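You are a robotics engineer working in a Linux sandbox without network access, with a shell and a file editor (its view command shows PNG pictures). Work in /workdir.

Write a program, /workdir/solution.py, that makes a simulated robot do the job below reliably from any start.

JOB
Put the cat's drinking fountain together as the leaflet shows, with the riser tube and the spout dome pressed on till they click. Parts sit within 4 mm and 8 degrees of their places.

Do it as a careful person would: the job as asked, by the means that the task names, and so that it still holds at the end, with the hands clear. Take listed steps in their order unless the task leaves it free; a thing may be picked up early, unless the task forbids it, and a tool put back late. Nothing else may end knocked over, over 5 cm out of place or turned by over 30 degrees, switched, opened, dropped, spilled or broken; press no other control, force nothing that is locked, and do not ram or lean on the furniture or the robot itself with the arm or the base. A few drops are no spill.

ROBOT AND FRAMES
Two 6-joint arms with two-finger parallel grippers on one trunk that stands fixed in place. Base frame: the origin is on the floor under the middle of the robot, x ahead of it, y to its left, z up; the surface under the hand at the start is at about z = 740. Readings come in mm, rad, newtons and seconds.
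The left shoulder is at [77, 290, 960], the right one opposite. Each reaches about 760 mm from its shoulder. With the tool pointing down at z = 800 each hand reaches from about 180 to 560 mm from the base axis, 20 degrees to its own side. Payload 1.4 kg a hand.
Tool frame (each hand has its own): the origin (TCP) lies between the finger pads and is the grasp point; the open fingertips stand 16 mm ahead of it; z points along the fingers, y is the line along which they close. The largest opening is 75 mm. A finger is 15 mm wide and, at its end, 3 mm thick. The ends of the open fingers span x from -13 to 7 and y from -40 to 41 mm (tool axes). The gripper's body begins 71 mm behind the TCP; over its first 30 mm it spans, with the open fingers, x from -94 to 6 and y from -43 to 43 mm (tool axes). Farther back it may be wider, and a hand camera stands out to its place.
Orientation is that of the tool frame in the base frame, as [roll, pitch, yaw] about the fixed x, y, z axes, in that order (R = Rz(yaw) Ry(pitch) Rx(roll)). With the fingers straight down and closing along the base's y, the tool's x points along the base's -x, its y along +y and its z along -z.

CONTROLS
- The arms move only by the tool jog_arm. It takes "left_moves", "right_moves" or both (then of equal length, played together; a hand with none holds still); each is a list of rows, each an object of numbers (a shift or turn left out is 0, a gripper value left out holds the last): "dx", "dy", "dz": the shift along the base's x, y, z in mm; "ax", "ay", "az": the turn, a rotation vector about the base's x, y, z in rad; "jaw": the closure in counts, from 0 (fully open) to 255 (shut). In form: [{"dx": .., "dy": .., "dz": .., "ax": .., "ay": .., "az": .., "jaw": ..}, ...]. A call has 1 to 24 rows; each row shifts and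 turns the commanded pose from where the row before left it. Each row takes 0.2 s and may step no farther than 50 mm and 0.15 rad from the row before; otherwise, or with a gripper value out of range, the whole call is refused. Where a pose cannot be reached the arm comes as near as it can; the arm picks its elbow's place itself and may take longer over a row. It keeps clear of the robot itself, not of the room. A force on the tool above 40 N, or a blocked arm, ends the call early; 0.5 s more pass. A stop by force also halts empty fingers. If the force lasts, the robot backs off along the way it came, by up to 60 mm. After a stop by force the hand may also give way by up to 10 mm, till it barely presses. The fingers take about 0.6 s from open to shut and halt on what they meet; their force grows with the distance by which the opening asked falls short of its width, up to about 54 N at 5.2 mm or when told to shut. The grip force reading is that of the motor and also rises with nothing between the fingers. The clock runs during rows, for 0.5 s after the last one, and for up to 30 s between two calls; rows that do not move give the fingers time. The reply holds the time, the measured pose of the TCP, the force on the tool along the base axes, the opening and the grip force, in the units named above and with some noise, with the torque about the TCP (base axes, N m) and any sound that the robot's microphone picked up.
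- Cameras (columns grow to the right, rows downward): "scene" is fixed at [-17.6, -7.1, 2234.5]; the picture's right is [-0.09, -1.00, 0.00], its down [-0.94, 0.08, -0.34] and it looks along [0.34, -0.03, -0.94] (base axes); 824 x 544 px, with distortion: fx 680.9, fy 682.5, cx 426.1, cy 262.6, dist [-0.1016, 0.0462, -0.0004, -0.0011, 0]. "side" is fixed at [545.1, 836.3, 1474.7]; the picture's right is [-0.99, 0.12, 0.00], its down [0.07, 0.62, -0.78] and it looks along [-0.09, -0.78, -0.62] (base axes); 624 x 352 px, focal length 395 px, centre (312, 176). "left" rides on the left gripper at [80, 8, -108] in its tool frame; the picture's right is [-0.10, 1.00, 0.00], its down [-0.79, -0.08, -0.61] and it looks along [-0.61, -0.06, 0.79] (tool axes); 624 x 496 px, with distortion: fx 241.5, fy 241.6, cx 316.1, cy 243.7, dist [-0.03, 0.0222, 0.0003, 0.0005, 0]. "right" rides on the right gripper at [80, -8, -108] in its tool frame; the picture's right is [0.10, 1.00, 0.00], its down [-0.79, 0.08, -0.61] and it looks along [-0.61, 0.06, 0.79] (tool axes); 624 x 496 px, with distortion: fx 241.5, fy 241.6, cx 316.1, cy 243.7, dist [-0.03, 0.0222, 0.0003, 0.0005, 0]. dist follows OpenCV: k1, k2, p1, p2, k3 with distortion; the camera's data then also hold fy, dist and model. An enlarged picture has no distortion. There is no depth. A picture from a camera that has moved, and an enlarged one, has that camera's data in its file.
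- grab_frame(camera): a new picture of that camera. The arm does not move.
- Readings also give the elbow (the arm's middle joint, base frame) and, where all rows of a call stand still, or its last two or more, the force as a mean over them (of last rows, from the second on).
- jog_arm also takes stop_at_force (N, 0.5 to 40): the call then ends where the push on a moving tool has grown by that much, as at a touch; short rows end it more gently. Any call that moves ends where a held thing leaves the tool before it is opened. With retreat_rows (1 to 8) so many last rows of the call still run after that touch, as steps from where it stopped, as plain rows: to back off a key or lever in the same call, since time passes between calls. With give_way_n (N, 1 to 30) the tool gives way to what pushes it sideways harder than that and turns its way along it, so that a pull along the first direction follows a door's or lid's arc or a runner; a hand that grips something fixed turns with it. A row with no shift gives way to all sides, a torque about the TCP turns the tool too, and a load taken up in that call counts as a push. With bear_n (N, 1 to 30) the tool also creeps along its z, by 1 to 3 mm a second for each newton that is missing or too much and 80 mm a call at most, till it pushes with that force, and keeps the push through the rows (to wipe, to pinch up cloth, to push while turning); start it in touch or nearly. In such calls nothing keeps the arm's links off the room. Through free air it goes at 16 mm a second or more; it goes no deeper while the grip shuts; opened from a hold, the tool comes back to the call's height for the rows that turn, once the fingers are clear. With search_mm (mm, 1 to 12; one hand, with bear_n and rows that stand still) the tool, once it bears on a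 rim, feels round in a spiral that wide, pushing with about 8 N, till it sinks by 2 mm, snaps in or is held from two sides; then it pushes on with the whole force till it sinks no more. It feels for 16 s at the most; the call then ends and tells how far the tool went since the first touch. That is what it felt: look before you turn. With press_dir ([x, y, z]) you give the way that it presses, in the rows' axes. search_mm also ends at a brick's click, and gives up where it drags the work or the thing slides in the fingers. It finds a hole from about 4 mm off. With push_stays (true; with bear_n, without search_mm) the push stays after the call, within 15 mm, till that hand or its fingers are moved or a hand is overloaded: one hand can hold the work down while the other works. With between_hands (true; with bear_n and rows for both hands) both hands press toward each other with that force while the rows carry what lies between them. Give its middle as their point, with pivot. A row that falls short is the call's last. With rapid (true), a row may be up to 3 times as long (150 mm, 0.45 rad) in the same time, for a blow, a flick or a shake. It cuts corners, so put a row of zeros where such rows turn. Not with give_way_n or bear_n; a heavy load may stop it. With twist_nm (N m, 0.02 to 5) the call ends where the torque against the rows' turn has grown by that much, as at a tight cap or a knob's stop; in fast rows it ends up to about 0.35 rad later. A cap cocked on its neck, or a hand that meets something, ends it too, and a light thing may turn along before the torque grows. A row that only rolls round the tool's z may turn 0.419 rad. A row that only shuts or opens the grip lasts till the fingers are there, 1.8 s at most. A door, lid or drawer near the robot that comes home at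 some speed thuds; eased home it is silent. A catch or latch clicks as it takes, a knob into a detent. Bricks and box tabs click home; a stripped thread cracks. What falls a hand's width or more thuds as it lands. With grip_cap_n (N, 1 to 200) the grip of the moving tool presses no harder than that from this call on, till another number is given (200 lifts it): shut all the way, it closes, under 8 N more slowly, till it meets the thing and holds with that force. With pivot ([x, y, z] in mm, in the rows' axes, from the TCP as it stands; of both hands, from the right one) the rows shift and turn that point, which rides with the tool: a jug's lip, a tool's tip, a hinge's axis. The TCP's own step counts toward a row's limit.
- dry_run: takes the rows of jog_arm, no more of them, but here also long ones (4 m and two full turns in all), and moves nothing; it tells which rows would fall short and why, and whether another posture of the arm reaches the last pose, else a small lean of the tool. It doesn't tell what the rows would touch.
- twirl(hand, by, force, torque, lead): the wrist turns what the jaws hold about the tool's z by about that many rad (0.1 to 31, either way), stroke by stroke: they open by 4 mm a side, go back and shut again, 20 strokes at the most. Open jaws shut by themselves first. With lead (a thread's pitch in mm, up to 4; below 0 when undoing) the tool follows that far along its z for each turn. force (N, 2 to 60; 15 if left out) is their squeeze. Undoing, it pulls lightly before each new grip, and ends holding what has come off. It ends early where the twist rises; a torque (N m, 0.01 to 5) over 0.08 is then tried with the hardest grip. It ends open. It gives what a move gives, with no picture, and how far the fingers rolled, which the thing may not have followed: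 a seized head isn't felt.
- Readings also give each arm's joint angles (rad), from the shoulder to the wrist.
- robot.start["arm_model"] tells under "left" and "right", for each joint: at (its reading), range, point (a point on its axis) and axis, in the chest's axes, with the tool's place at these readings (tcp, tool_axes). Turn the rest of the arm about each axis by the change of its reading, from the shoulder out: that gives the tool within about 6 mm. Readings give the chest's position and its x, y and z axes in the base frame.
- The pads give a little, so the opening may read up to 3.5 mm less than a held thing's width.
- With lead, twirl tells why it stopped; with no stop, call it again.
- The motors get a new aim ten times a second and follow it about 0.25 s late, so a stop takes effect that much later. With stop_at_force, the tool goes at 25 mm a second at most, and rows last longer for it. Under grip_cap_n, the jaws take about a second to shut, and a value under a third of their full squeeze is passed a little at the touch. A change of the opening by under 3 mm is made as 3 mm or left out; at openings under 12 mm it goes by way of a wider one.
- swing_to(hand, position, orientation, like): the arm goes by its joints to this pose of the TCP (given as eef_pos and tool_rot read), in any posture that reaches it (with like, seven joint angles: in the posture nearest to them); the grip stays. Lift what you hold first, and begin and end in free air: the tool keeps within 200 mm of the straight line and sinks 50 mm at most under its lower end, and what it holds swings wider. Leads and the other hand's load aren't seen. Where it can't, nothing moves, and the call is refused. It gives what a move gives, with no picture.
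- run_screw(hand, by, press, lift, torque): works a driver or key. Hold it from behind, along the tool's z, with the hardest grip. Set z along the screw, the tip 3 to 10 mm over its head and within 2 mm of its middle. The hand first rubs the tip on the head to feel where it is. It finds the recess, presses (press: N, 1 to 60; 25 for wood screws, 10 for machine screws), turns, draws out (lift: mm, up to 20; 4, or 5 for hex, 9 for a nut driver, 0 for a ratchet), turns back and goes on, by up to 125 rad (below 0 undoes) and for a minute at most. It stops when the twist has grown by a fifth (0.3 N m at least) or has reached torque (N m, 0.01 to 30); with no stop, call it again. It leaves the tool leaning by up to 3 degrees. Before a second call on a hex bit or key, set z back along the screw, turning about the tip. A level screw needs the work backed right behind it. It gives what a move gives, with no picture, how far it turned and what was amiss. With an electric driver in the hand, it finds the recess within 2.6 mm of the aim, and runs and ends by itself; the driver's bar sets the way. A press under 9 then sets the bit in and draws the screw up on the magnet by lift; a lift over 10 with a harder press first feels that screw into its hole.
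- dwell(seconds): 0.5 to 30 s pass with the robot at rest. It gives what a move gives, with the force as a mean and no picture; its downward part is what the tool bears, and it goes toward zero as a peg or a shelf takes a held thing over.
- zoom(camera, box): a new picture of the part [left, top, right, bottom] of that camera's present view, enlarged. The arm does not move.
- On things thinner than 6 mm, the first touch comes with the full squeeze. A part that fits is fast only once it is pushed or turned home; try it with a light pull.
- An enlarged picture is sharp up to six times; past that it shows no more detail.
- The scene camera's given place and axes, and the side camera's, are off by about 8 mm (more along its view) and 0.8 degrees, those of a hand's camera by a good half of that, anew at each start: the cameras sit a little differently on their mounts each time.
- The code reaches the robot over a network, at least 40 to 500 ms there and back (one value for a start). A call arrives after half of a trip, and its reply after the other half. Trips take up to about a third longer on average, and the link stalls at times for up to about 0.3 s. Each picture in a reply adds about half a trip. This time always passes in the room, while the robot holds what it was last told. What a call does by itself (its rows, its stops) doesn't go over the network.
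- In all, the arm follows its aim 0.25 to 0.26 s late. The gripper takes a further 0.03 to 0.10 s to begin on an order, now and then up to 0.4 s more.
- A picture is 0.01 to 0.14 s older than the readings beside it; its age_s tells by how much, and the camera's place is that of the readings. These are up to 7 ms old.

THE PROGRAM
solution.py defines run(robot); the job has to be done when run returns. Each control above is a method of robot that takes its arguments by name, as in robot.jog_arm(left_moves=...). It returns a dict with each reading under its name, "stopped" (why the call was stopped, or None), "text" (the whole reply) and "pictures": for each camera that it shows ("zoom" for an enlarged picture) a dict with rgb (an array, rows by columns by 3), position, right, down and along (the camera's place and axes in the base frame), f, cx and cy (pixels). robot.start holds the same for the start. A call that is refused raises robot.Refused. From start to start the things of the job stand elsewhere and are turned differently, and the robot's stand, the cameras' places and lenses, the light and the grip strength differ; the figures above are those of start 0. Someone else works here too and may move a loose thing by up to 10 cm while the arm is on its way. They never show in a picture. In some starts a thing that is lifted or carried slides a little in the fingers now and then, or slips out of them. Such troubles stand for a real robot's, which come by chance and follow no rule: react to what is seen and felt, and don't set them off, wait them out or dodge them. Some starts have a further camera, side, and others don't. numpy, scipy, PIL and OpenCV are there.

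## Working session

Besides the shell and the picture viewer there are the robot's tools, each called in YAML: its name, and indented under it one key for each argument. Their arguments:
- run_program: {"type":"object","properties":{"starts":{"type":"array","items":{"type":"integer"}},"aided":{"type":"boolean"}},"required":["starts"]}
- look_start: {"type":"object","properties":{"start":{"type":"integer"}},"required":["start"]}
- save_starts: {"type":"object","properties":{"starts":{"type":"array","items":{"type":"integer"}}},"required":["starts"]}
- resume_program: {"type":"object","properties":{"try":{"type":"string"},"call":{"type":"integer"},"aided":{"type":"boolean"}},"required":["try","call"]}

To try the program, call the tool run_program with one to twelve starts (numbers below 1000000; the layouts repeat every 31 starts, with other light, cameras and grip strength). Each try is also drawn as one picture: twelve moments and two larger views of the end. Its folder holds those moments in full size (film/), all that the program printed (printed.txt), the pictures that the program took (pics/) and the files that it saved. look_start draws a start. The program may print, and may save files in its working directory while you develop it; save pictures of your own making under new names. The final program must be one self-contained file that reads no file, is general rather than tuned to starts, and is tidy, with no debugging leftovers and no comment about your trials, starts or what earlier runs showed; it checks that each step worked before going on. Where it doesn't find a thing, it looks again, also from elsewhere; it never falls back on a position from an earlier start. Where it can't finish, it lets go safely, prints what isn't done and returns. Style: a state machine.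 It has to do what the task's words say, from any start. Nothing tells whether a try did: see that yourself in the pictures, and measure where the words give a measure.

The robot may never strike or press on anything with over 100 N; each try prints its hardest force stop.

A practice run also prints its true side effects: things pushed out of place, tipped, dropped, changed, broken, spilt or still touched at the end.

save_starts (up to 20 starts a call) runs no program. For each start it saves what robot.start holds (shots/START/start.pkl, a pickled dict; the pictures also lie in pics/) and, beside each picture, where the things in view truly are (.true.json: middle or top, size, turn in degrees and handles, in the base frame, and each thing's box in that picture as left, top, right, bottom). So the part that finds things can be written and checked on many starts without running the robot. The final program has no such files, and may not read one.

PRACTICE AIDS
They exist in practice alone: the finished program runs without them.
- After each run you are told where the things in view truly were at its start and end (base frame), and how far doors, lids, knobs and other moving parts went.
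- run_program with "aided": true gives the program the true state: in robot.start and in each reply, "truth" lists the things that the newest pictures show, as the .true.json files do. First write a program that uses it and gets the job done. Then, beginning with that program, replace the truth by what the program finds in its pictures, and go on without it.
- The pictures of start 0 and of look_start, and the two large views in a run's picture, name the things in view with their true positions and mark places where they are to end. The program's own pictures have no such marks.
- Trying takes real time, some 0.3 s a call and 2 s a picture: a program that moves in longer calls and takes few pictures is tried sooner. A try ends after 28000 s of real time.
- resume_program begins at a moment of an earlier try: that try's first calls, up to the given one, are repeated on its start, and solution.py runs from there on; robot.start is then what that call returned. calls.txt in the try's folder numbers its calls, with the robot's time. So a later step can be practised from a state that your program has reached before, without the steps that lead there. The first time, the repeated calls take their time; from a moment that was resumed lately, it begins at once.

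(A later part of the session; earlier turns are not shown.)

```bash
cd /workdir; cat dev/p6*.py dev/p7*.py
```

```text
# ---------------------------------------------------------------- what is known of the room

SIDES = ('left', 'right')
FRAMES = (*SIDES, 'left camera', 'right camera', 'scene camera', 'fingers', *SHAPES)
FIT_FLOOR = spread(0.12, 0.12)


def skew(v):
    return np.array([[0, -v[2], v[1]], [v[2], 0, -v[0]], [-v[1], v[0], 0]])


class World:
    """A Kalman filter over all poses. A frame's pose is kept in its parent's axes: a loose part's
    in the room's (parent None), a held part's in the tool's, a fitted part's in the tank's."""

    def __init__(self, robot):
        self.robot = robot
        self.arms = {side: Arm(robot, side) for side in SIDES}
        self.slot = {name: slice(6 * k, 6 * k + 6) for k, name in enumerate(FRAMES)}
        self.cov = np.zeros((6 * len(FRAMES),) * 2)
        self.parent, self.local = dict.fromkeys(SIDES), {}
        self.fitted = []
        self.shapes, self.table = dict(SHAPES), np.array([(300.0, -200), (300, 200), (500, 0)])
        for side, arm in self.arms.items():
            self.loosen(side, spread(5, 3))
            self.put(side + ' camera', side, arm.mount, spread(4.5, 0.5))
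        self.put('scene camera', None, camera_pose(robot.start['pictures']['scene']), spread(10, 0.8))

    def things(self):
        """The things whose places are known."""
        return [name for name in SHAPES if name in self.local and (self.parent[name] != 'tank' or 'tank' in self.local)]

    def children(self, parent):
        return [name for name in self.things() if self.parent[name] == parent]

    def pose(self, name):
        if name is None:
            return np.eye(4)
        if name in self.arms:
            return self.arms[name].pose
        return self.pose(self.parent[name]) @ self.local[name]

    def put(self, name, parent, local, cov):
        self.parent[name], self.local[name] = parent, local
        self.cov[self.slot[name]] = self.cov[:, self.slot[name]] = 0
        self.loosen(name, cov)

    def hand_over(self, name, parent, cov):
        """Gives a thing another parent, where it is; it may move by cov as it changes over."""
        change = np.eye(len(self.cov))
        change[self.slot[name]] = np.kron(np.eye(2), self.pose(parent)[:3, :3].T) @ self.relative(name, parent)[0]
        self.cov = change @ self.cov @ change.T
        self.parent[name], self.local[name] = parent, inv(self.pose(parent)) @ self.pose(name)
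        self.loosen(name, cov)

    def loosen(self, name, cov):
        self.cov[self.slot[name], self.slot[name]] += cov

    def forget(self, name):
        self.local.pop(name, None)

    def slopes(self, name, point):
        """How a frame moves at this point of the room with each number of the state."""
        slopes = np.zeros((6, len(self.cov)))
        while name is not None:
            axes = turn('z', self.arms[name].q[0]) if name in self.arms else self.pose(self.parent[name])
            axes, lever = axes[:3, :3], point - self.pose(name)[:3, 3]
            slopes[:, self.slot[name]] = np.block([[axes, -skew(lever) @ axes], [0 * axes, axes]])
            name = self.parent[name]
        return slopes

    def relative(self, name, other):
        """The slopes and the covariance of a frame's pose as seen from another."""
        point = self.pose(name)[:3, 3]
        slopes = self.slopes(name, point) - self.slopes(other, point)
        return slopes, slopes @ self.cov @ slopes.T + spread(0.02, 0.01)

    def learn(self, name, camera, fit):
        """Takes in a fit that was made with this filter's pose and covariance as its prior."""
        pull = (fit.info + np.linalg.inv(self.relative(name, camera)[1])) @ between(self.pose(name), fit.pose)
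        damp = np.linalg.inv(np.eye(6) + fit.info @ FIT_FLOOR)
        self.update(name, camera, damp @ fit.info, damp @ pull)

    def settle(self, name, pose, cov):
        """Takes in that a thing rests at a pose, as its parent sees it, give or take cov."""
        info = np.linalg.inv(cov)
        self.update(name, self.parent[name], info, info @ between(self.pose(name), pose))

    def update(self, name, other, info, pull):
        slopes, cov = self.relative(name, other)
        gain = self.cov @ slopes.T @ np.linalg.inv(np.eye(6) + info @ cov)
        step = gain @ pull
        self.cov -= gain @ info @ slopes @ self.cov
        self.cov = (self.cov + self.cov.T) / 2
        for side, arm in self.arms.items():
            arm.error += step[self.slot[side]]
        for frame in self.local:
            self.local[frame] = nudge(self.local[frame], step[self.slot[frame]])

    def age(self, side):
        """An arm's error changes as it travels, and by the backlash of its joints."""
        arm = self.arms[side]
        way = norm(arm.travel * (400, 400, 300, 240, 170, 80))
        backlash = np.minimum(arm.travel[[4, 0, 1]] * (100, 300, 150), (0.4, 1.8, 0.7))
        self.loosen(side, spread(backlash + min(0.015 * way, 4), min(0.15 * backlash.max() + 0.004 * way, 1.5)))
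        arm.travel = np.zeros(6)

    # ------------------------------------------------------------ pictures

    def pixels(self, source, points):
        """Where points of the room show in the plain picture of 'left', 'right' or 'scene'."""
        lens = self.robot.start['pictures'][source]
        seen = apply(inv(self.pose(source + ' camera')), points)
        rays = np.clip(seen[:, :2] / np.maximum(seen[:, 2:], 1), -1.5, 1.5)
        square = (rays ** 2).sum(1, keepdims=True)
        bend = lens.get('dist', (0, 0))
        return rays * (1 + bend[0] * square + bend[1] * square ** 2) * lens['f'] + (lens['cx'], lens['cy'])

    def view(self, source, points, margin):
        """An enlarged picture of these points and margin mm around them."""
        lens = self.robot.start['pictures'][source]
        size = np.array(lens['rgb'].shape[1::-1])
        pixels = self.pixels(source, points)
        border = margin * lens['f'] / norm(points - self.pose(source + ' camera')[:3, 3]).min()
        low, high = np.clip(pixels.min(0) - border, 0, size), np.clip(pixels.max(0) + border, 0, size)
        half = size / 2 * max(((high - low) / size).max(), 1 / 6)
        middle = np.clip((low + high) / 2, half, size - half)
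        box = np.r_[middle - half, middle + half].round().astype(int).tolist()
        picture = self.robot.zoom(camera=source, box=box)['pictures']['zoom']
        if source in self.arms:
            arm = self.arms[source]
            arm.set_reading(camera_pose(picture) @ inv(arm.mount))
            self.age(source)
        return View(picture, self.pose(source + ' camera'))

    def corners(self, names):
        return np.concatenate([apply(self.pose(name), SHAPES[name].corners) for name in names])

    def screen(self, name, points, view):
        """The triangles that may hide a thing that lies within these points."""
        pixels = view.project(points)
        low, high = pixels.min(0) - 40, pixels.max(0) + 40
        faces = [TRUNK, *(arm.faces() for arm in self.arms.values())]
        for other in self.things():
            pixels = view.project(self.corners([other]))
            if other != name and (pixels.max(0) > low).all() and (pixels.min(0) < high).all():
                faces.append(apply(self.pose(other), self.shapes[other].faces))
        return np.concatenate(faces)

    def measure(self, name, source, view):
        """Fits a thing in a view, and learns from the fit if it is a good one. A poor fit is tried
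        again as if the thing had been nudged."""
        camera = source + ' camera'
        view.pose = self.pose(camera)
        screen = self.screen(name, self.corners([name]), view)
        fit = locate(view, self.shapes[name], self.pose(name), self.relative(name, camera)[1], screen)
        if fit.match < 0.5 and fit.share > 0.2 and name not in self.fitted:
            before = self.cov.copy()
            self.loosen(name, spread(4, 5) if self.parent[name] else standing_doubt(name, self.pose(name), 10, 8))
            other = locate(view, self.shapes[name], self.pose(name), self.relative(name, camera)[1], screen)
            if other.match > max(fit.match + 0.12, 0.45):
                fit = other
            else:
                self.cov = before
        if fit.is_good:
            self.learn(name, camera, fit)
        return fit

    def look(self, source, names, framed, margin=5.0):
        """Takes a picture of the framed things, and fits the named ones. Gives the fits by name."""
        if source in self.arms:
            self.age(source)
        doubt = max(np.trace(self.relative(name, source + ' camera')[1][:3, :3]) for name in framed)
        view = self.view(source, self.corners(framed), margin + 2 * np.sqrt(doubt))
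        return {name: self.measure(name, source, view) for name in names
                if name in framed or view.contains(view.project(self.corners([name]))).any()}

    def calibrate(self, side):
        """Finds how the hand's camera sits, from where the fingers show. Gives the match."""
        arm, camera = self.arms[side], side + ' camera'
        shape = Shape(finger_solids(arm.opening), (), (-0.6, -0.3, -0.1), 2.0)
        shape.shade[:] = 0
        view = self.view(side, apply(arm.pose, shape.corners[shape.corners[:, 2] > -45]), 12)
        self.put('fingers', side, np.eye(4), spread(0.05, 0.05))
        fit = locate(view, shape, arm.pose, self.relative('fingers', camera)[1], apply(arm.pose, HAND_BODY))
        if fit.match > 0.35:
            self.learn('fingers', camera, fit)
        return fit.match


# ---------------------------------------------------------------- room for the hand

MARGINS = np.array([0, 1, 2, 3, 5, 8, 12, 20])


class Relief:
    """A height map of things (shape, pose) that stand on a floor, grown by several margins."""

    def __init__(self, members, floor=TABLE, low=(0, -800), size=(1100, 1600)):
        self.floor, self.low = floor, np.array(low)
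        heights = np.zeros(size, np.uint8)
        faces = np.concatenate([np.zeros((0, 3, 3))] + [apply(pose, shape.faces) for shape, pose in members])
        faces = faces[np.cross(faces[:, 1] - faces[:, 0], faces[:, 2] - faces[:, 0])[:, 2] > 0.01]
        tops = np.clip(faces[..., 2].max(1) - floor, 0, 255).round()
        for k in np.argsort(tops):
            corners = ((faces[k, :, 1::-1] - self.low[::-1]) * 16).round().astype(np.int32)
            cv2.fillConvexPoly(heights, corners, tops[k], shift=4)
        layers = [heights]
        for grow in np.diff(MARGINS):
            layers.append(cv2.dilate(layers[-1], cv2.getStructuringElement(cv2.MORPH_ELLIPSE, (2 * grow + 1,) * 2)))
        self.layers = np.stack(layers, -1)

    def cells(self, points):
        index = np.clip((points[..., :2] - self.low + 0.5).astype(int), 0, np.array(self.layers.shape[:2]) - 1)
        return self.layers[index[..., 0], index[..., 1]]

    def is_bare(self, points):
        """Whether nothing stands within the widest margin of sets of points (..., n, 3)."""
        return (self.cells(points)[..., -1] == 0).all(-1)

    def needed_lift(self, points, margin):
        """How far sets of points (..., n, 3) must rise to be clear by that margin."""
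        heights = self.cells(points)[..., np.searchsorted(MARGINS, margin)]
        return (heights + self.floor + margin - points[..., 2]).max(-1)

    def clearance(self, points):
        """The widest of the margins that sets of points (..., n, 3) keep; -1 if they touch."""
        room = points[..., 2:] - self.floor
        clear = (self.cells(points) + MARGINS * 0.7 <= room).all(-2)
        return np.r_[-1, MARGINS][clear.sum(-1)]


def hand_points(opening):
    """Points on those sides of the hand that may meet something, in the tool's frame."""
    points = []
    for z in (16, 12, 8, 3, -2, -8, -14, -20, -27, -34, -41, -48, -55, -62):
        x0, x1, y0, y1 = (np.interp(z, FINGER[:, 0], FINGER[:, k]) for k in range(1, 5))
        for x in np.linspace(x0, x1, 3 if z > -10 else 5):
            points += [(x, side * (opening / 2 + y), z) for side in (1, -1) for y in (y0, y1)]
    points += [(x, y, -60) for x in np.linspace(-98, 8, 12) for y in np.linspace(-46, 46, 9)]
    points += [(x, y, z) for x in (-98, 8) for y in (-46, 0, 46) for z in (-80, -100)]
    points += [(x, y, -114) for x in range(0, 80, 10) for y in (-12, 12)]
    for middle, radius in (((89, 0, -120), 22), ((-44, 0, -166), 50), ((-44, 0, -215), 45)):
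        points += list(middle + radius * np.vstack([np.eye(3), -np.eye(3)]))
    return np.array(points, float)


def carried(poses, points):
    """Sets of points (..., n, 3) put into the room by poses (..., 4, 4)."""
    return points @ np.swapaxes(poses[..., :3, :3], -1, -2) + poses[..., None, :3, 3]


def underside(shape, step=9.0):
    """Points that cover a shape's footprint, at its lowest level."""
    low, high = shape.corners.min(0), shape.corners.max(0)
    x, y = (np.linspace(low[k], high[k], int((high[k] - low[k]) / step) + 2) for k in range(2))
    return np.array([(a, b, 0.0) for a in x for b in y])


# ---------------------------------------------------------------- grips

TILTS = (-15, 0, 12, 24, 36, 48)


def grip_pose(middle, yaw, offset, tilt):
    """The tool's pose with its pads at middle; a tilted finger reaches no deeper than an upright one."""
    deeper = 8 * np.cos(tilt) + max(7 * np.sin(tilt), -3.6 * np.sin(tilt)) - 8
    return flat(*middle, yaw) @ shift(offset, 0, deeper) @ pointing(0, tilt) @ shift(2, 0, -8)


def grips(*holds):
    """Ways to hold a part: the tool's pose in the part's frame, the width held, and a cost."""
    return [(grip_pose(middle, rad(yaw), offset, rad(tilt)), width, abs(offset) / 25 + ((tilt - 8) / 30) ** 2)
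            for middle, yaws, width, offsets in holds for yaw in yaws for offset in offsets for tilt in TILTS]


ROUND = range(0, 360, 15)
GRIPS = {
    'tank': grips(*[((0, y, 72), (0, 180), 3, (0,)) for y in (-73.5, 73.5)],
                  *[((x, 0, 72), (90, 270), 3, (0,)) for x in (-83.5, 83.5)]),
    'pump': grips(((0, 0, 22), (90, 270), 44, (0, -6)), ((0, 0, 22), (0, 180), 36, (0, -10))),
    'foam': grips(((0, 0, 20), (90,), 44, (0, -4)), ((0, 0, 20), (0,), 22, (0, -12))),
    'cover': grips(((0, 0, 27), (90, 270), 58, (0, -12, -24))),
    'riser': grips(((0, 0, 68), (0,), 16, (0,))),
    'deck': grips(((0, AXIS_Y, 14.5), ROUND, 28, (0,))),
    'filter': grips(((0, 0, 16), (0,), 46, (0, -12, -28))),
    'plate': grips(((0, AXIS_Y, 20), ROUND, 32, (0,))),
    'dome': grips(((0, 0, 20.5), (0,), 50, (0,))),
}
# A block may be taken askew by these angles: the closing fingers square it.
TWISTS = dict.fromkeys(('pump', 'foam', 'cover', 'filter'), rad([0, -9, 9, -18, 18]))
# Into how many equal turns about its axis a part looks and fits the same.
SYMMETRY = {'foam': 2, 'filter': 2, 'riser': 24, 'dome': 24}

# ---------------------------------------------------------------- planning

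SHELF_EDGE, SHELF_TOP = 140.0, 960.0
LEG_COST = 4.0
OPEN_TO_TAKE, OPEN_TO_LEAVE = 20.0, 9.0


def reach_cost(arm, tools):
    """What it costs an arm to work at tool poses and above them; infinite where it can't."""
    room = np.minimum(joint_room(arm.joints(tools)), joint_room(arm.joints(shift(0, 0, 60) @ tools)))
    return np.where(room > 0.07, 2.5 * np.maximum(1 - room / 0.3, 0) ** 2, np.inf)


def crowding(clearance):
    return np.where(clearance >= 2, np.maximum(3 / np.maximum(clearance, 1) - 0.3, 0), np.inf)


def tank_relief(names):
    """The tank with these parts in their places, in its own frame."""
    members = [(SHAPES['tank'], np.eye(4))] + [(SHAPES[name], PLACES[name]) for name in names]
    return Relief(members, 0, (-250, -250), (500, 500))


class Room:
    """The free space as it is known, without some things and what is in them."""

    def __init__(self, world, without=()):
        self.world = world
        names = [name for name in world.things() if name not in without and world.parent[name] not in without]
        self.relief = Relief([(SHAPES[name], world.pose(name)) for name in names])
        self.left, self.right = max(world.table[:, 1].max(), 420) + 30, min(world.table[:, 1].min(), -420) - 30

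    def clearance(self, points):
        shelf = ((points[..., 0] < SHELF_EDGE) & (points[..., 2] < SHELF_TOP)).any(-1)
        return np.where(shelf, -1, self.relief.clearance(points))

    def astray(self, points):
        """A cost for going sideways past all known things, where a wall may stand."""
        beyond = np.maximum(points[..., 1].max(-1) - self.left, self.right - points[..., 1].min(-1))
        return (np.maximum(beyond, 0) / 25) ** 2

    def cost(self, points):
        return crowding(self.clearance(points)) + self.astray(points)

    def spots(self, name):
        """Poses at which a part would stand free on the table."""
        yaws = np.arange(0, 2 * np.pi / SYMMETRY.get(name, 1) - 0.01, rad(15))
        poses = np.array([flat(x, y, TABLE, yaw) for x in range(250, 640, 25) for y in range(-400, 401, 25)
                          for yaw in yaws])
        planes = ConvexHull(self.world.table).equations
        outline = carried(poses, underside(SHAPES[name], 999))
        poses = poses[(outline[..., :2] @ planes[:, :2].T + planes[:, 2] < 0).all((1, 2))]
        return poses[self.relief.is_bare(carried(poses, underside(SHAPES[name], 15)))]

    def way(self, arm, target, points):
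        """Joint readings, a row each, of a clear way to a pose; None if there is none."""
        best, goal = (np.inf, None), arm.joints(target)
        low = min(arm.pose[2, 3], target[2, 3])
        for pull, rise in itertools.product((0, 60, 140), (0, 40, 80, 120, 170, 230)):
            stops = [arm.q, raised(arm, arm.pose, low + rise, pull), raised(arm, target, low + rise, pull), goal]
            if any(q is None for q in stops):
                continue
            path = np.concatenate([a + np.outer(eased(int(np.abs((b - a) / JOINT_PACE).max()) + 2), b - a)
                                   for a, b in zip(stops, stops[1:]) if np.abs(b - a).max() > 1e-3] or [[goal]])
            swept = carried(np.array([arm.true_pose(q) for q in path]), points)
            clear = self.clearance(swept)
            ends = np.minimum(norm(swept - swept[0]).max(-1), norm(swept - swept[-1]).max(-1))
            wanted = np.minimum(20, min(clear[0], clear[-1]) + ends / 4)
            cost = 0.02 * len(path) + np.maximum(wanted - clear, 0).max() + self.astray(swept).max()
            if cost < best[0] and not ((clear < 0) & (ends > 30)).any():
                best = cost, path
        return best[1]


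def raised(arm, pose, level, pull):
    """The joints for a pose lifted to a level and drawn toward the shoulder by pull, or as needed."""
    inward = arm.root[:2] - pose[:2, 3]
    poses = [shift(*inward / norm(inward) * way, max(level - pose[2, 3], 0)) @ pose
             for way in range(pull, pull + 150, 10) if way == 0 or norm(inward) - way > 220]
    return next((q for q in map(arm.joints, poses) if joint_room(q) > 0.0), None)


Leg = collections.namedtuple('Leg', 'side take grip width target final')


class Planner:
    """Finds how to bring a part to a goal: at once, or with stops on the table to change the grip
    or the hand. Costs are kept by pose, arm, turn of the part's symmetry and grip."""

    def __init__(self, world, name, without=()):
        self.world, self.name, self.room = world, name, Room(world, (name, *without))
        self.holder = world.parent[name] if world.parent[name] in SIDES else None
        own = [(inv(world.local[name]), world.arms[self.holder].opening, 0)] if self.holder else []
        self.grips, self.widths, self.costs = (np.array(column) for column in zip(*GRIPS[name], *own))
        count = SYMMETRY.get(name, 1)
        self.turns = np.array([turn('z', 2 * np.pi * k / count) for k in range(count)])
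        self.tools = self.turns[:, None] @ self.grips
        self.twists = TWISTS.get(name, np.zeros(1))

    def hands(self, spare):
        points = {width: hand_points(min(width + spare, WIDEST)) for width in set(self.widths)}
        return np.array([points[width] for width in self.widths])

    def rough(self, poses, wanted=True):
        """Costs of reach alone."""
        wanted = np.broadcast_to(wanted, self.tools.shape[:2])
        costs = np.full((len(poses), 2, *wanted.shape), np.inf)
        for k, arm in enumerate(self.world.arms.values()):
            costs[:, k, wanted] = reach_cost(arm, poses[:, None] @ self.tools[wanted])
        return costs + self.costs / 2

    def exact(self, pose, spare=OPEN_TO_TAKE):
        return self.rough(pose[None])[0] + self.room.cost(carried(pose @ self.tools, self.hands(spare)))

    def taking(self):
        """The poses as which the part may be taken, one for each twist, and their costs."""
        poses = np.array([self.world.pose(self.name) @ turn('z', twist) for twist in self.twists])
        return poses, np.array([self.exact(pose) + 15 * twist ** 2 for pose, twist in zip(poses, self.twists)])

    def view_cost(self):
        """A cost for a poor view of the part as it goes in. The tank's wall may hide the part, and a
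        tray hides the tank unless the camera is on the collar's side."""
        if self.name in ('deck', 'plate'):
            aside = np.abs(np.arctan2(self.tools[..., 1, 1], self.tools[..., 0, 1]))
            return np.where(aside < rad(62), 2.0 * aside ** 2, np.inf)
        if self.name == 'tank':
            return 0.0
        points = apply(PLACES[self.name], SHAPES[self.name].points[::5])
        eyes = carried(PLACES[self.name] @ self.tools, self.world.local['left camera'][None, :3, 3]).reshape(-1, 3)
        shares = [hidden(SHAPES['tank'].faces, eye, points, 8).mean() for eye in eyes]
        return 5.0 * np.reshape(shares, self.tools.shape[:2]) ** 2

    def fitting(self):
        """Costs of the grips inside the tank, wherever that stands."""
        relief = tank_relief(list(PLACES)[:list(PLACES).index(self.name)])
        points = carried(PLACES[self.name] @ self.tools, self.hands(OPEN_TO_LEAVE))
        return crowding(relief.clearance(points)) + self.view_cost()

    def route(self, goal):
        """The first leg of the best route; None if there is no route."""
        takes = self.taking()[1]
        if self.holder:
            takes[:] = np.inf
            takes[0, SIDES.index(self.holder), 0, -1] = 0
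        poses = np.array([self.world.pose(self.name), goal])
        costs = np.array([takes.min(0), self.exact(goal, OPEN_TO_LEAVE) + self.view_cost()])
        if costs.min(2).sum(0).min() > LEG_COST + 1:
            spots = thinned(self.room.spots(self.name), 700)
            poses, costs = np.concatenate([poses, spots]), np.concatenate([costs, self.rough(spots)])
        checked = {0, 1}
        while True:
            legs = cheapest(costs.min(2))
            unchecked = {node for node, _, _ in legs} - checked
            if not unchecked:
                break
            for node in unchecked:
                costs[node] = self.exact(poses[node])
            checked |= unchecked
        if not legs:
            return None
        node, arm, grip = legs[0]
        first, last = (costs[k, arm, :, grip].argmin() for k in (0, node))
        twist, held = self.twists[takes[:, arm, first, grip].argmin()], self.tools[first, grip]
        target = poses[node] @ self.turns[last] @ inv(self.turns[first])
        return Leg(SIDES[arm], turn('z', twist) @ held, held, self.widths[grip], target, node == 1)


def thinned(poses, most):
    return poses[np.random.default_rng(0).permutation(len(poses))[:most]]


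def cheapest(costs):
    """Legs (pose, arm, grip) from pose 0 to pose 1, given each pose's cost with each arm and grip."""
    to_go = np.full(len(costs), np.inf)
    to_go[1] = 0
    stages = [to_go]
    for _ in range(2):
        held = (costs + to_go[:, None, None]).min(0)
        to_go = np.minimum(to_go, (costs + held).min((1, 2)) + LEG_COST)
        to_go[0] = np.inf
        stages.append(to_go)
    legs, node = [], 0
    for to_go in stages[::-1]:
        total = costs[node] + costs + to_go[:, None, None]
        if node != 1 and np.isfinite(total.min()):
            legs.append(np.unravel_index(total.argmin(), total.shape))
            node = legs[-1][0]
    return legs


def trip_cost(take, fit):
    """The likely cost of bringing a part in, from the costs (..., arm, grip) at its two ends."""
    same_hand = (take.min(-1) + fit.min(-1)).min(-1) + LEG_COST + 1
    other_hand = np.minimum(take.min((-2, -1)), 40) + np.minimum(fit.min((-2, -1)), 40) + 2.5 * LEG_COST
    return np.minimum(np.minimum((take + fit).min((-2, -1)), same_hand), other_hand)


def best_tank_pose(world, names):
    """Where the tank should stand so that these parts go in most easily; None if it does already."""
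    mover, tank = Planner(world, 'tank'), tank_relief(['riser'])
    poses = np.concatenate([[world.pose('tank')], thinned(mover.room.spots('tank'), 1200)])
    take = mover.exact(poses[0])
    moving = np.minimum((take + mover.rough(poses)).min((1, 2, 3)), take.min() + LEG_COST + 2) + LEG_COST
    moving[0] = 0
    parts, bound = [], moving.copy()
    for k, name in enumerate(names):
        planner = Planner(world, name, ('tank', *names[:k]))
        (starts, take), inside = planner.taking(), planner.fitting()
        fit = (planner.rough(poses @ PLACES[name], np.isfinite(inside)) + inside).min(2)
        usable = np.isfinite(take).any(1)
        hands = carried(starts[:, None, None] @ planner.tools, planner.hands(OPEN_TO_TAKE))[usable]
        parts.append((take, usable, hands, fit))
        bound += trip_cost(take.min((0, 2)), fit)
    best = (np.inf, 0)
    for k in [0, *np.argsort(bound)[:150]]:
        if bound[k] < best[0]:
            total = moving[k]
            for take, usable, hands, fit in parts:
                hindrance = np.zeros(usable.shape)
                hindrance[usable] = crowding(tank.clearance(apply(inv(poses[k]), hands)))
                total += trip_cost((take + hindrance[:, None]).min((0, 2)), fit[k])
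            best = min(best, (total, k))
    return poses[best[1]] if best[1] else None
```

```bash
cd /workdir; cat dev/p8*.py dev/p9*.py
```

```text
# ---------------------------------------------------------------- finding things

# Colours against the table's: log red / green, log blue / green, log brightness; then their spreads.
COLOURS = {
    'cover': (-1.0, 0.33, 0.0, 0.3, 0.15, 0.7), 'foam': (-0.08, -0.65, 0.2, 0.12, 0.25, 0.7),
    'dome': (-0.66, 0.68, -0.05, 0.2, 0.17, 0.7), 'riser': (-0.6, 0.65, -0.2, 0.2, 0.17, 0.7),
    'tank': (-0.23, 0.33, 0.35, 0.07, 0.11, 0.6), 'leaflet': (-0.23, 0.33, 0.5, 0.07, 0.11, 0.6),
    'deck': (-0.31, 0.41, 0.33, 0.06, 0.09, 0.35), 'plate': (-0.22, 0.31, 0.06, 0.06, 0.09, 0.3),
    'filter': (-0.24, 0.37, 0.1, 0.09, 0.13, 0.9), 'stand': (-0.26, 0.41, 0.14, 0.07, 0.1, 0.35),
    'pump': (-0.23, 0.37, -0.7, 0.1, 0.14, 0.5),
}
COLOURFUL = ('cover', 'foam', 'dome', 'riser')
WOOD = (0, 0, 0, 0.12, 0.17, 0.8)
CELL = 4.0
AREA = np.stack(np.meshgrid(np.arange(160, 960, CELL), np.arange(-640, 720, CELL), indexing='ij'), -1)


def resting(name, tipped):
    """The part's pose when it lies so tipped on a level at height 0, with its middle over the origin."""
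    corners = apply(tipped, SHAPES[name].corners)
    middle = (corners.min(0) + corners.max(0)) / 2
    return shift(-middle[0], -middle[1], -corners[:, 2].min()) @ tipped


# The ways in which a thing may stand or lie. Riser and dome may stand on the drying stand.
RESTS = {name: [np.eye(4)] for name in SHAPES}
RESTS['riser'] = [shift(0, 0, 6)]
RESTS['dome'] = [shift(0, 0, 2), resting('dome', turn('y', rad(51.6)))]


def standing_doubt(name, pose, mm, degrees):
    """The covariance of a thing that rests on the table. A round thing's turn is nothing to learn."""
    if SYMMETRY.get(name, 1) < 24:
        return spread((mm, mm, 0.5), (0.3, 0.3, degrees))
    return spread((mm, mm, 4), (0.5, 0.5, 0.01) if lean_of(pose) < 0.1 else (2, 2, degrees))


def colours_of(view):
    logs = np.log(view.level(0) + 4)
    return np.dstack([logs[..., 0] - logs[..., 1], logs[..., 2] - logs[..., 1], logs.mean(2)])


def silhouette(view, faces):
    """A mask of the pixels that these triangles cover."""
    mask = np.zeros(view.rgb.shape[:2], np.uint8)
    faces = faces[apply(inv(view.pose), faces)[..., 2].min(1) > 20]
    for corners in view.project(faces).round().astype(np.int32):
        cv2.fillConvexPoly(mask, corners, 1)
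    return mask > 0


def grown(mask, pixels):
    return cv2.dilate(mask.astype(np.uint8), np.ones((2 * pixels + 1,) * 2)) > 0


def area_at(z):
    return np.dstack([AREA, np.full(AREA.shape[:2], z)])


class Search:
    """One picture of the whole table, in which things are sought by colour and then by outline."""

    def __init__(self, world, source):
        self.world, self.source, self.camera = world, source, source + ' camera'
        self.view = world.view(source, area_at(TABLE)[::20, ::20].reshape(-1, 3), 0)
        pixels = self.view.project(area_at(TABLE)[25:115:2, 60:270:2]).reshape(-1, 2)
        columns, rows = pixels[self.view.contains(pixels)].astype(int).T
        colours = colours_of(self.view)[rows, columns]
        warmth = colours[:, 0] - colours[:, 1]
        self.table = np.median(colours[warmth >= 0.75 * np.percentile(warmth, 85)], 0)

    def likeness(self, view, colour):
        mean, width = np.split(np.float32(colour), 2)
        return np.exp(-0.5 * (((colours_of(view) - self.table - mean) / width) ** 2).sum(2))

    def spots(self, name, count):
        """The places (x, y) where a patch of the thing's colour and size shows best on the table."""
        world, view, size = self.world, self.view, np.ptp(SHAPES[name].corners, axis=0)
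        view.pose = world.pose(self.camera)
        like, wood = self.likeness(view, COLOURS[name]), self.likeness(view, WOOD)
        known = [apply(world.pose(other), SHAPES[other].faces) for other in world.things()
                 if other != name and (other in COLOURFUL or name not in COLOURFUL)]
        if name not in COLOURFUL:
            known += [TRUNK, *(arm.faces() for arm in world.arms.values())]
        like[grown(silhouette(view, np.concatenate([np.zeros((0, 3, 3)), *known])), 3)] = 0
        pixels = view.project(area_at(TABLE + size[2] / 2)).astype(np.float32)
        like, wood = (cv2.remap(image, pixels[..., 0], pixels[..., 1], cv2.INTER_LINEAR) for image in (like, wood))
        inner, outer = (int(side / CELL) | 1 for side in (0.8 * size[:2].min(), norm(size[:2]) + 0.7 * size[2] + 20))
        score = cv2.blur(like, (inner, inner)) - cv2.blur(like, (outer, outer))
        if name == 'leaflet':
            score *= AREA[..., 0] > 640
        elif name not in COLOURFUL:
            score *= np.minimum(cv2.blur(wood, (outer, outer)) / 0.4, 1)
        crests = np.argwhere(score >= cv2.dilate(score, np.ones((inner + 4, inner + 4))))
        crests = crests[np.argsort(-score[tuple(crests.T)])[:count]]
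        return [AREA[i, j] for i, j in crests if score[i, j] > max(0.3 * score.max(), 0.03)]

    def best_turn(self, name, view, spot, reach):
        """The best (worth, pose) of a thing near a spot, of all the ways it may rest and be turned."""
        world, shape, found = self.world, SHAPES[name], []
        view.pose = world.pose(self.camera)
        screen = world.screen(name, apply(shift(*spot, TABLE), 1.6 * shape.corners), view)
        for rest in RESTS[name]:
            turns = 360 if lean_of(rest) > 0.1 else 360 // SYMMETRY.get(name, 1)
            for yaw in range(-126, -53, 4) if name == 'leaflet' else range(0, turns, 15 if turns < 20 else 9):
                found += [(score, rest, pose) for score, pose in
                          slide(view, shape, flat(*spot, TABLE, rad(yaw)) @ rest, reach, screen)]
        best, like, wood = (0.0, np.eye(4)), self.likeness(view, COLOURS[name]), self.likeness(view, WOOD)
        for _, rest, pose in sorted(found, key=lambda item: -item[0])[:6]:
            fit = refine(view, shape, settled(view, shape, rest, pose), spread(8, (2, 2, 6)), screen)
            inside = silhouette(view, apply(fit.pose, shape.faces))
            round_it = grown(inside, 7) & ~grown(inside, 2)
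            signs = [fit.share / 0.6, like[inside].sum() / (0.3 * inside.sum() + 1),
                     (wood[inside] < 0.5).sum() / (0.9 * inside.sum() + 1),
                     (1 - like if name in COLOURFUL else wood)[round_it].sum() / (0.35 * round_it.sum() + 1)]
            worth = fit.match * np.minimum(signs, 1).prod()
            if worth > best[0]:
                best = worth, settled(view, shape, rest, fit.pose)
        return best

    def guesses(self, name):
        reach = 10 + 0.14 * np.ptp(SHAPES[name].corners, axis=0).max()
        found = [self.best_turn(name, self.view, spot, reach) for spot in self.spots(name, 4)]
        return [pose for worth, pose in sorted(found, key=lambda item: -item[0])[:2] if worth > 0.25]

    def find(self, name):
        """Seeks a thing, makes sure of it in an enlarged picture and enters it. Says whether it could."""
        world = self.world
        for guess in self.guesses(name):
            view = world.view(self.source, apply(guess, SHAPES[name].corners), 25)
            worth, pose = self.best_turn(name, view, guess[:2, 3], 20)
            if worth > 0.45:
                world.put(name, None, pose, standing_doubt(name, pose, 30, 10))
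                if world.measure(name, self.source, view).is_good:
                    return True
                world.forget(name)
        return False


def settled(view, shape, rest, pose):
    """The pose that looks like the given one and rests on the table."""
    middle = shape.corners.mean(0)
    standing = flat(0, 0, TABLE, yaw_of(pose @ inv(rest))) @ rest
    there = view.on_level(view.project(apply(pose, middle)), apply(standing, middle)[2])
    return shift(*there - apply(standing, middle)) @ standing

# ---------------------------------------------------------------- the job

# How high above its place each part meets the openings that it has to pass.
ENTRIES = {'pump': (8.2,), 'foam': (8.2,), 'cover': (8.2,), 'riser': (12,), 'deck': (69, 31),
           'filter': (5.3,), 'plate': (44, 6), 'dome': (15,)}
TRAYS = ('deck', 'plate')
PRESSED = ('riser', 'dome')
WEIGHTS = {'tank': 2.4, 'deck': 0.7, 'plate': 0.7, 'pump': 0.6}
MOST_TRIES = 10
MOST_SETBACKS = 25


class Setback(Exception):
    """Something went otherwise than planned."""


class Job:
    """The state machine. Each state is a method that returns the name of the next state."""

    def __init__(self, robot):
        self.world = World(robot)
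        self.arms = self.world.arms
        self.fitted, self.tries, self.doubted = self.world.fitted, collections.Counter(), set(SHAPES)
        self.name = self.goal = self.leg = self.arm = self.place = None
        self.tank_is_set = False

    def run(self, state='prepare'):
        setbacks = 0
        while state:
            try:
                state = getattr(self, state)()
            except Setback as setback:
                print(f'{self.name}: {setback}')
                setbacks += 1
                state = 'recover' if setbacks < MOST_SETBACKS else 'finish'

    # ------------------------------------------------------------ moves

    def guard(self, stopped):
        if stopped:
            raise Setback(stopped)

    def travel(self, arm, target, **options):
        """Takes a hand, with what it holds, round all things to a pose."""
        if not arm.aim_is_sure:
            arm.renew_aim()
        held = self.world.children(arm.side)
        points = [hand_points(max(arm.opening, options.get('jaw', 0)))]
        points += [apply(self.world.local[name], underside(SHAPES[name])) for name in held]
        path = Room(self.world, held).way(arm, target, np.concatenate(points))
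        if path is None:
            raise Setback('no clear way')
        for name in held:
            self.world.loosen(name, spread(1.5, 3))
        self.guard(arm.follow(path, **options))

    def park(self, arm):
        pose = shift(235, arm.sign * 385, 1020) @ pointing(arm.sign * 0.5)
        if norm(arm.miss(pose)[:3]) > 40:
            self.travel(arm, pose)

    def rise(self, height):
        """Lifts the working hand straight up, as far as it reaches."""
        arm = self.arm
        targets = [shift(0, 0, height * k) @ arm.pose for k in (1, 0.8, 0.6, 0.4, 0.2)]
        self.guard(arm.move(next((pose for pose in targets if joint_room(arm.joints(pose)) > 0), targets[-1])))

    def let_go(self):
        self.arm.load = (0.0, np.zeros(3))
        self.arm.relax()
        self.arm.send([], jaw=min(max(self.leg.width, self.arm.opening) + OPEN_TO_LEAVE, WIDEST), rest=2)
        self.world.shapes[self.name] = SHAPES[self.name]

    # ------------------------------------------------------------ the part at hand

    @property
    def is_held(self):
        return self.name in self.world.things() and self.world.parent[self.name] in SIDES

    @property
    def guide(self):
        """The point of the part that has to be right at an opening."""
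        return (0, AXIS_Y, 0) if self.name in TRAYS else (0, 0, 0)

    def tool_for(self, pose, above=0.0):
        return shift(0, 0, above) @ pose @ inv(self.world.local[self.name])

    def seat(self):
        """Where the part belongs, by what is known of the tank and of what guides the part."""
        world = self.world
        seat = world.pose('tank') @ self.place
        if self.name == 'riser':
            axis = apply(world.pose('pump'), (0, 8, 40))
        elif self.name in (*TRAYS, 'dome'):
            axis = apply(world.pose('riser'), (0, 0, 85))
        else:
            return seat
        return shift(*(axis - apply(seat, self.guide))[:2]) @ seat

    def height(self):
        """How high the part's highest lower corner stands above its place."""
        corners = apply(self.world.pose(self.name), underside(SHAPES[self.name], 999))
        return apply(inv(self.seat()), corners)[:, 2].max()

    def look(self, margin=5.0, others=(), framed=()):
        """Looks at the part, and at others as far as they show, with the working hand's camera."""
        if self.is_held:
            self.world.loosen(self.name, spread(0.3, 0.5))
        fits = self.world.look(self.arm.side, [*others, self.name], [self.name, *framed], margin)
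        gone = {name for name, fit in fits.items() if name not in self.fitted and fit.share > 0.35
                and fit.match < (0.4 if name == self.name else 0.2)}
        if gone:
            self.doubted |= gone
            raise Setback('not where expected: ' + ', '.join(sorted(gone)))
        return fits[self.name].is_good

    def look_at_work(self, margin=3):
        self.world.loosen('tank', spread((0.4, 0.4, 0), (0, 0, 0.3)))
        return self.look(margin, ['tank', *self.fitted], ['tank'])

    def look_around(self):
        return self.look(90, [name for name in self.world.things() if name not in ('leaflet', self.name)])

    # ------------------------------------------------------------ states

    def prepare(self):
        for side, arm in self.arms.items():
            for opening in (WIDEST, 30):
                arm.send([], jaw=opening, rest=3)
                self.world.calibrate(side)
        return 'survey'

    def survey(self):
        return 'finish'

    def choose(self):
        left = [name for name in PLACES if name not in self.fitted]
        if self.is_held:
            return 'plan'
        if not left:
            return 'finish'
        pose = None if self.tank_is_set else best_tank_pose(self.world, left)
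        self.tank_is_set = pose is None
        self.name, self.goal = (left[0], None) if pose is None else ('tank', pose)
        return 'plan'

    def plan(self):
        self.tries[self.name] += 1
        if self.tries[self.name] > MOST_TRIES:
            return 'finish'
        goal = self.world.pose('tank') @ PLACES[self.name] if self.goal is None else self.goal
        leg = Planner(self.world, self.name).route(goal)
        if leg is None:
            return 'finish'
        self.leg, self.arm = leg, self.arms[leg.side]
        self.place = inv(self.world.pose('tank')) @ leg.target
        return 'carry' if self.is_held else 'approach'

    def approach(self):
        """Brings the open hand over the part, and sees whether all stands as planned."""
        world, arm, name, leg = self.world, self.arm, self.name, self.leg
        for other in self.arms.values():
            if other is not arm:
                self.park(other)
        opening = min(leg.width + OPEN_TO_TAKE, WIDEST)
        top = apply(world.pose(name), SHAPES[name].corners)[:, 2].max()
        above = top + TIP - (world.pose(name) @ leg.take)[2, 3]
        self.travel(arm, shift(0, 0, above + 35) @ world.pose(name) @ leg.take, jaw=opening)
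        self.look_around()
        tool = world.pose(name) @ leg.take
        if Room(world, [name]).clearance(apply(tool, hand_points(opening))) < 1 or joint_room(arm.joints(tool)) < 0.02:
            return 'plan'
        self.guard(arm.move(shift(0, 0, above + 8) @ tool, 8))
        return 'take'

    def take(self):
        world, arm, name, leg = self.world, self.arm, self.name, self.leg
        if not self.look():
            raise Setback('hidden from the hand')
        self.guard(arm.move(world.pose(name) @ leg.take, 8))
        if arm.miss(world.pose(name) @ leg.take)[2] < -5:
            raise Setback('the fingers met something')
        self.guard(arm.relax(jaw=0.8 * leg.width if name == 'foam' else 0, rest=5))
        if name == 'foam':
            world.shapes[name] = SHAPES[name].squashed(1 + np.abs(leg.grip[:3, 1]) * (arm.opening / leg.width - 1))
        elif abs(arm.opening - leg.width + 1) > 4.5:
            raise Setback('the grip is wrong')
        local = inv(arm.pose) @ world.pose(name) @ leg.take @ inv(leg.grip)
        world.put(name, arm.side, shift(0, inv(leg.grip)[1, 3] - local[1, 3]) @ local, spread((2, 1.5, 2), 3))
        arm.load = WEIGHTS.get(name, 0.0), apply(world.local[name], SHAPES[name].corners.mean(0))
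        self.rise(35)
        self.look()
        return 'carry'

    def carry(self):
        if self.goal is None and self.leg.final:
            above = max(ENTRIES[self.name][0] + 25, 100 - self.place[2, 3])
            self.travel(self.arm, self.tool_for(self.seat(), above))
            self.look_at_work(20)
            return 'fit'
        self.travel(self.arm, self.tool_for(self.leg.target, 25))
        return 'set_down'

    def set_down(self):
        world, arm, name = self.world, self.arm, self.name
        self.look_around()
        for depth in (0, 9, 18, 27):
            target = self.tool_for(self.leg.target, -depth)
            self.guard(arm.move(target, 6, free=False))
            if depth and arm.miss(target)[2] < -4.5:
                break
        self.let_go()
        world.hand_over(name, None, spread((1.5, 1.5, 2), 2))
        pose = world.pose(name)
        world.settle(name, flat(*pose[:2, 3], TABLE, yaw_of(pose)), spread((999, 999, 0.3), (0.2, 0.2, 999)))
        self.rise(50)
        self.look_around()
        if self.leg.final:
            self.tank_is_set = True
            return 'choose'
        return 'plan'

    def fit(self):
        self.arm.snapped = False
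        for entry in ENTRIES[self.name]:
            if not any(self.enter(entry) for _ in range(4)):
                raise Setback('does not go in')
        if self.name in PRESSED:
            return 'press'
        self.guard(self.arm.move(self.tool_for(self.seat(), -6), 5, free=False))
        return 'release'

    def enter(self, entry):
        """Lines the part up over an opening and lowers it. Says whether it went in."""
        arm, is_threaded = self.arm, entry != ENTRIES[self.name][0]
        for _ in range(4):
            self.guard(arm.move(self.tool_for(self.seat(), entry + 7), 8, free=not is_threaded))
            self.look_at_work()
            point = apply(self.world.local[self.name], self.guide)
            miss = arm.miss(self.tool_for(self.seat(), entry + 7), point)
            if norm(miss[:2]) < 2.5 and norm(miss[3:]) < rad(1.5):
                break
        self.guard(arm.lower(self.tool_for(self.seat(), entry + 2), 12))
        for is_seeking in (False, True):
            if is_seeking and is_threaded:
                self.guard(arm.wriggle(self.tool_for(self.seat(), entry - 10), rad(2.5)))
            elif is_seeking:
                self.guard(arm.stir(point, arm.miss(self.tool_for(self.seat()), point)[:2], 3))
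            self.look_at_work()
            if self.height() < entry - 3:
                return True
        self.guard(arm.move(self.tool_for(self.seat(), entry + 14), 8, free=False))
        return False

    def press(self):
        self.guard(self.arm.press(self.world.local[self.name][:3, 3]))
        if not self.arm.snapped:
            raise Setback('no click')
        return 'release'

    def release(self):
        self.let_go()
        self.world.hand_over(self.name, 'tank', spread(1.2, 1.5))
        self.rise(max(TABLE + 135 - self.arm.pose[2, 3], 40))
        return 'check'

    def check(self):
        """Sees whether the part sits in its place; if not, it is taken again."""
        if not self.look_at_work():
            raise Setback('hidden in the tank')
        seat = self.seat()
        off = between(seat, self.world.pose(self.name))
        if SYMMETRY.get(self.name) == 24:
            off[5] = 0
        if self.name not in PRESSED and (norm(off[:2]) > 3 or off[2] > 3 or norm(off[3:]) > rad(5)):
            print(f'{self.name}: not in its place yet')
            return 'plan'
        self.world.settle(self.name, seat, spread((1, 1, 0.4), (0.5, 0.5, 2)))
        self.fitted.append(self.name)
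        return 'choose'

    def recover(self):
        """Gets the hand into free air, and finds out whether it still holds the part."""
        arm, name = self.arm, self.name
        if self.is_held and arm.opening > max(self.leg.width * 0.7, 1.2):
            self.rise(max(TABLE + 160 - arm.pose[2, 3], 20))
            self.world.loosen(name, spread(5, 8))
            if self.world.look(arm.side, [name], [name])[name].is_good:
                self.doubted.discard(name)
                return 'survey'
        if self.is_held:
            self.world.forget(name)
        self.let_go()
        self.rise(max(TABLE + 160 - arm.pose[2, 3], 20))
        self.doubted.add(name)
        return 'survey'

    def finish(self):
        return None
```

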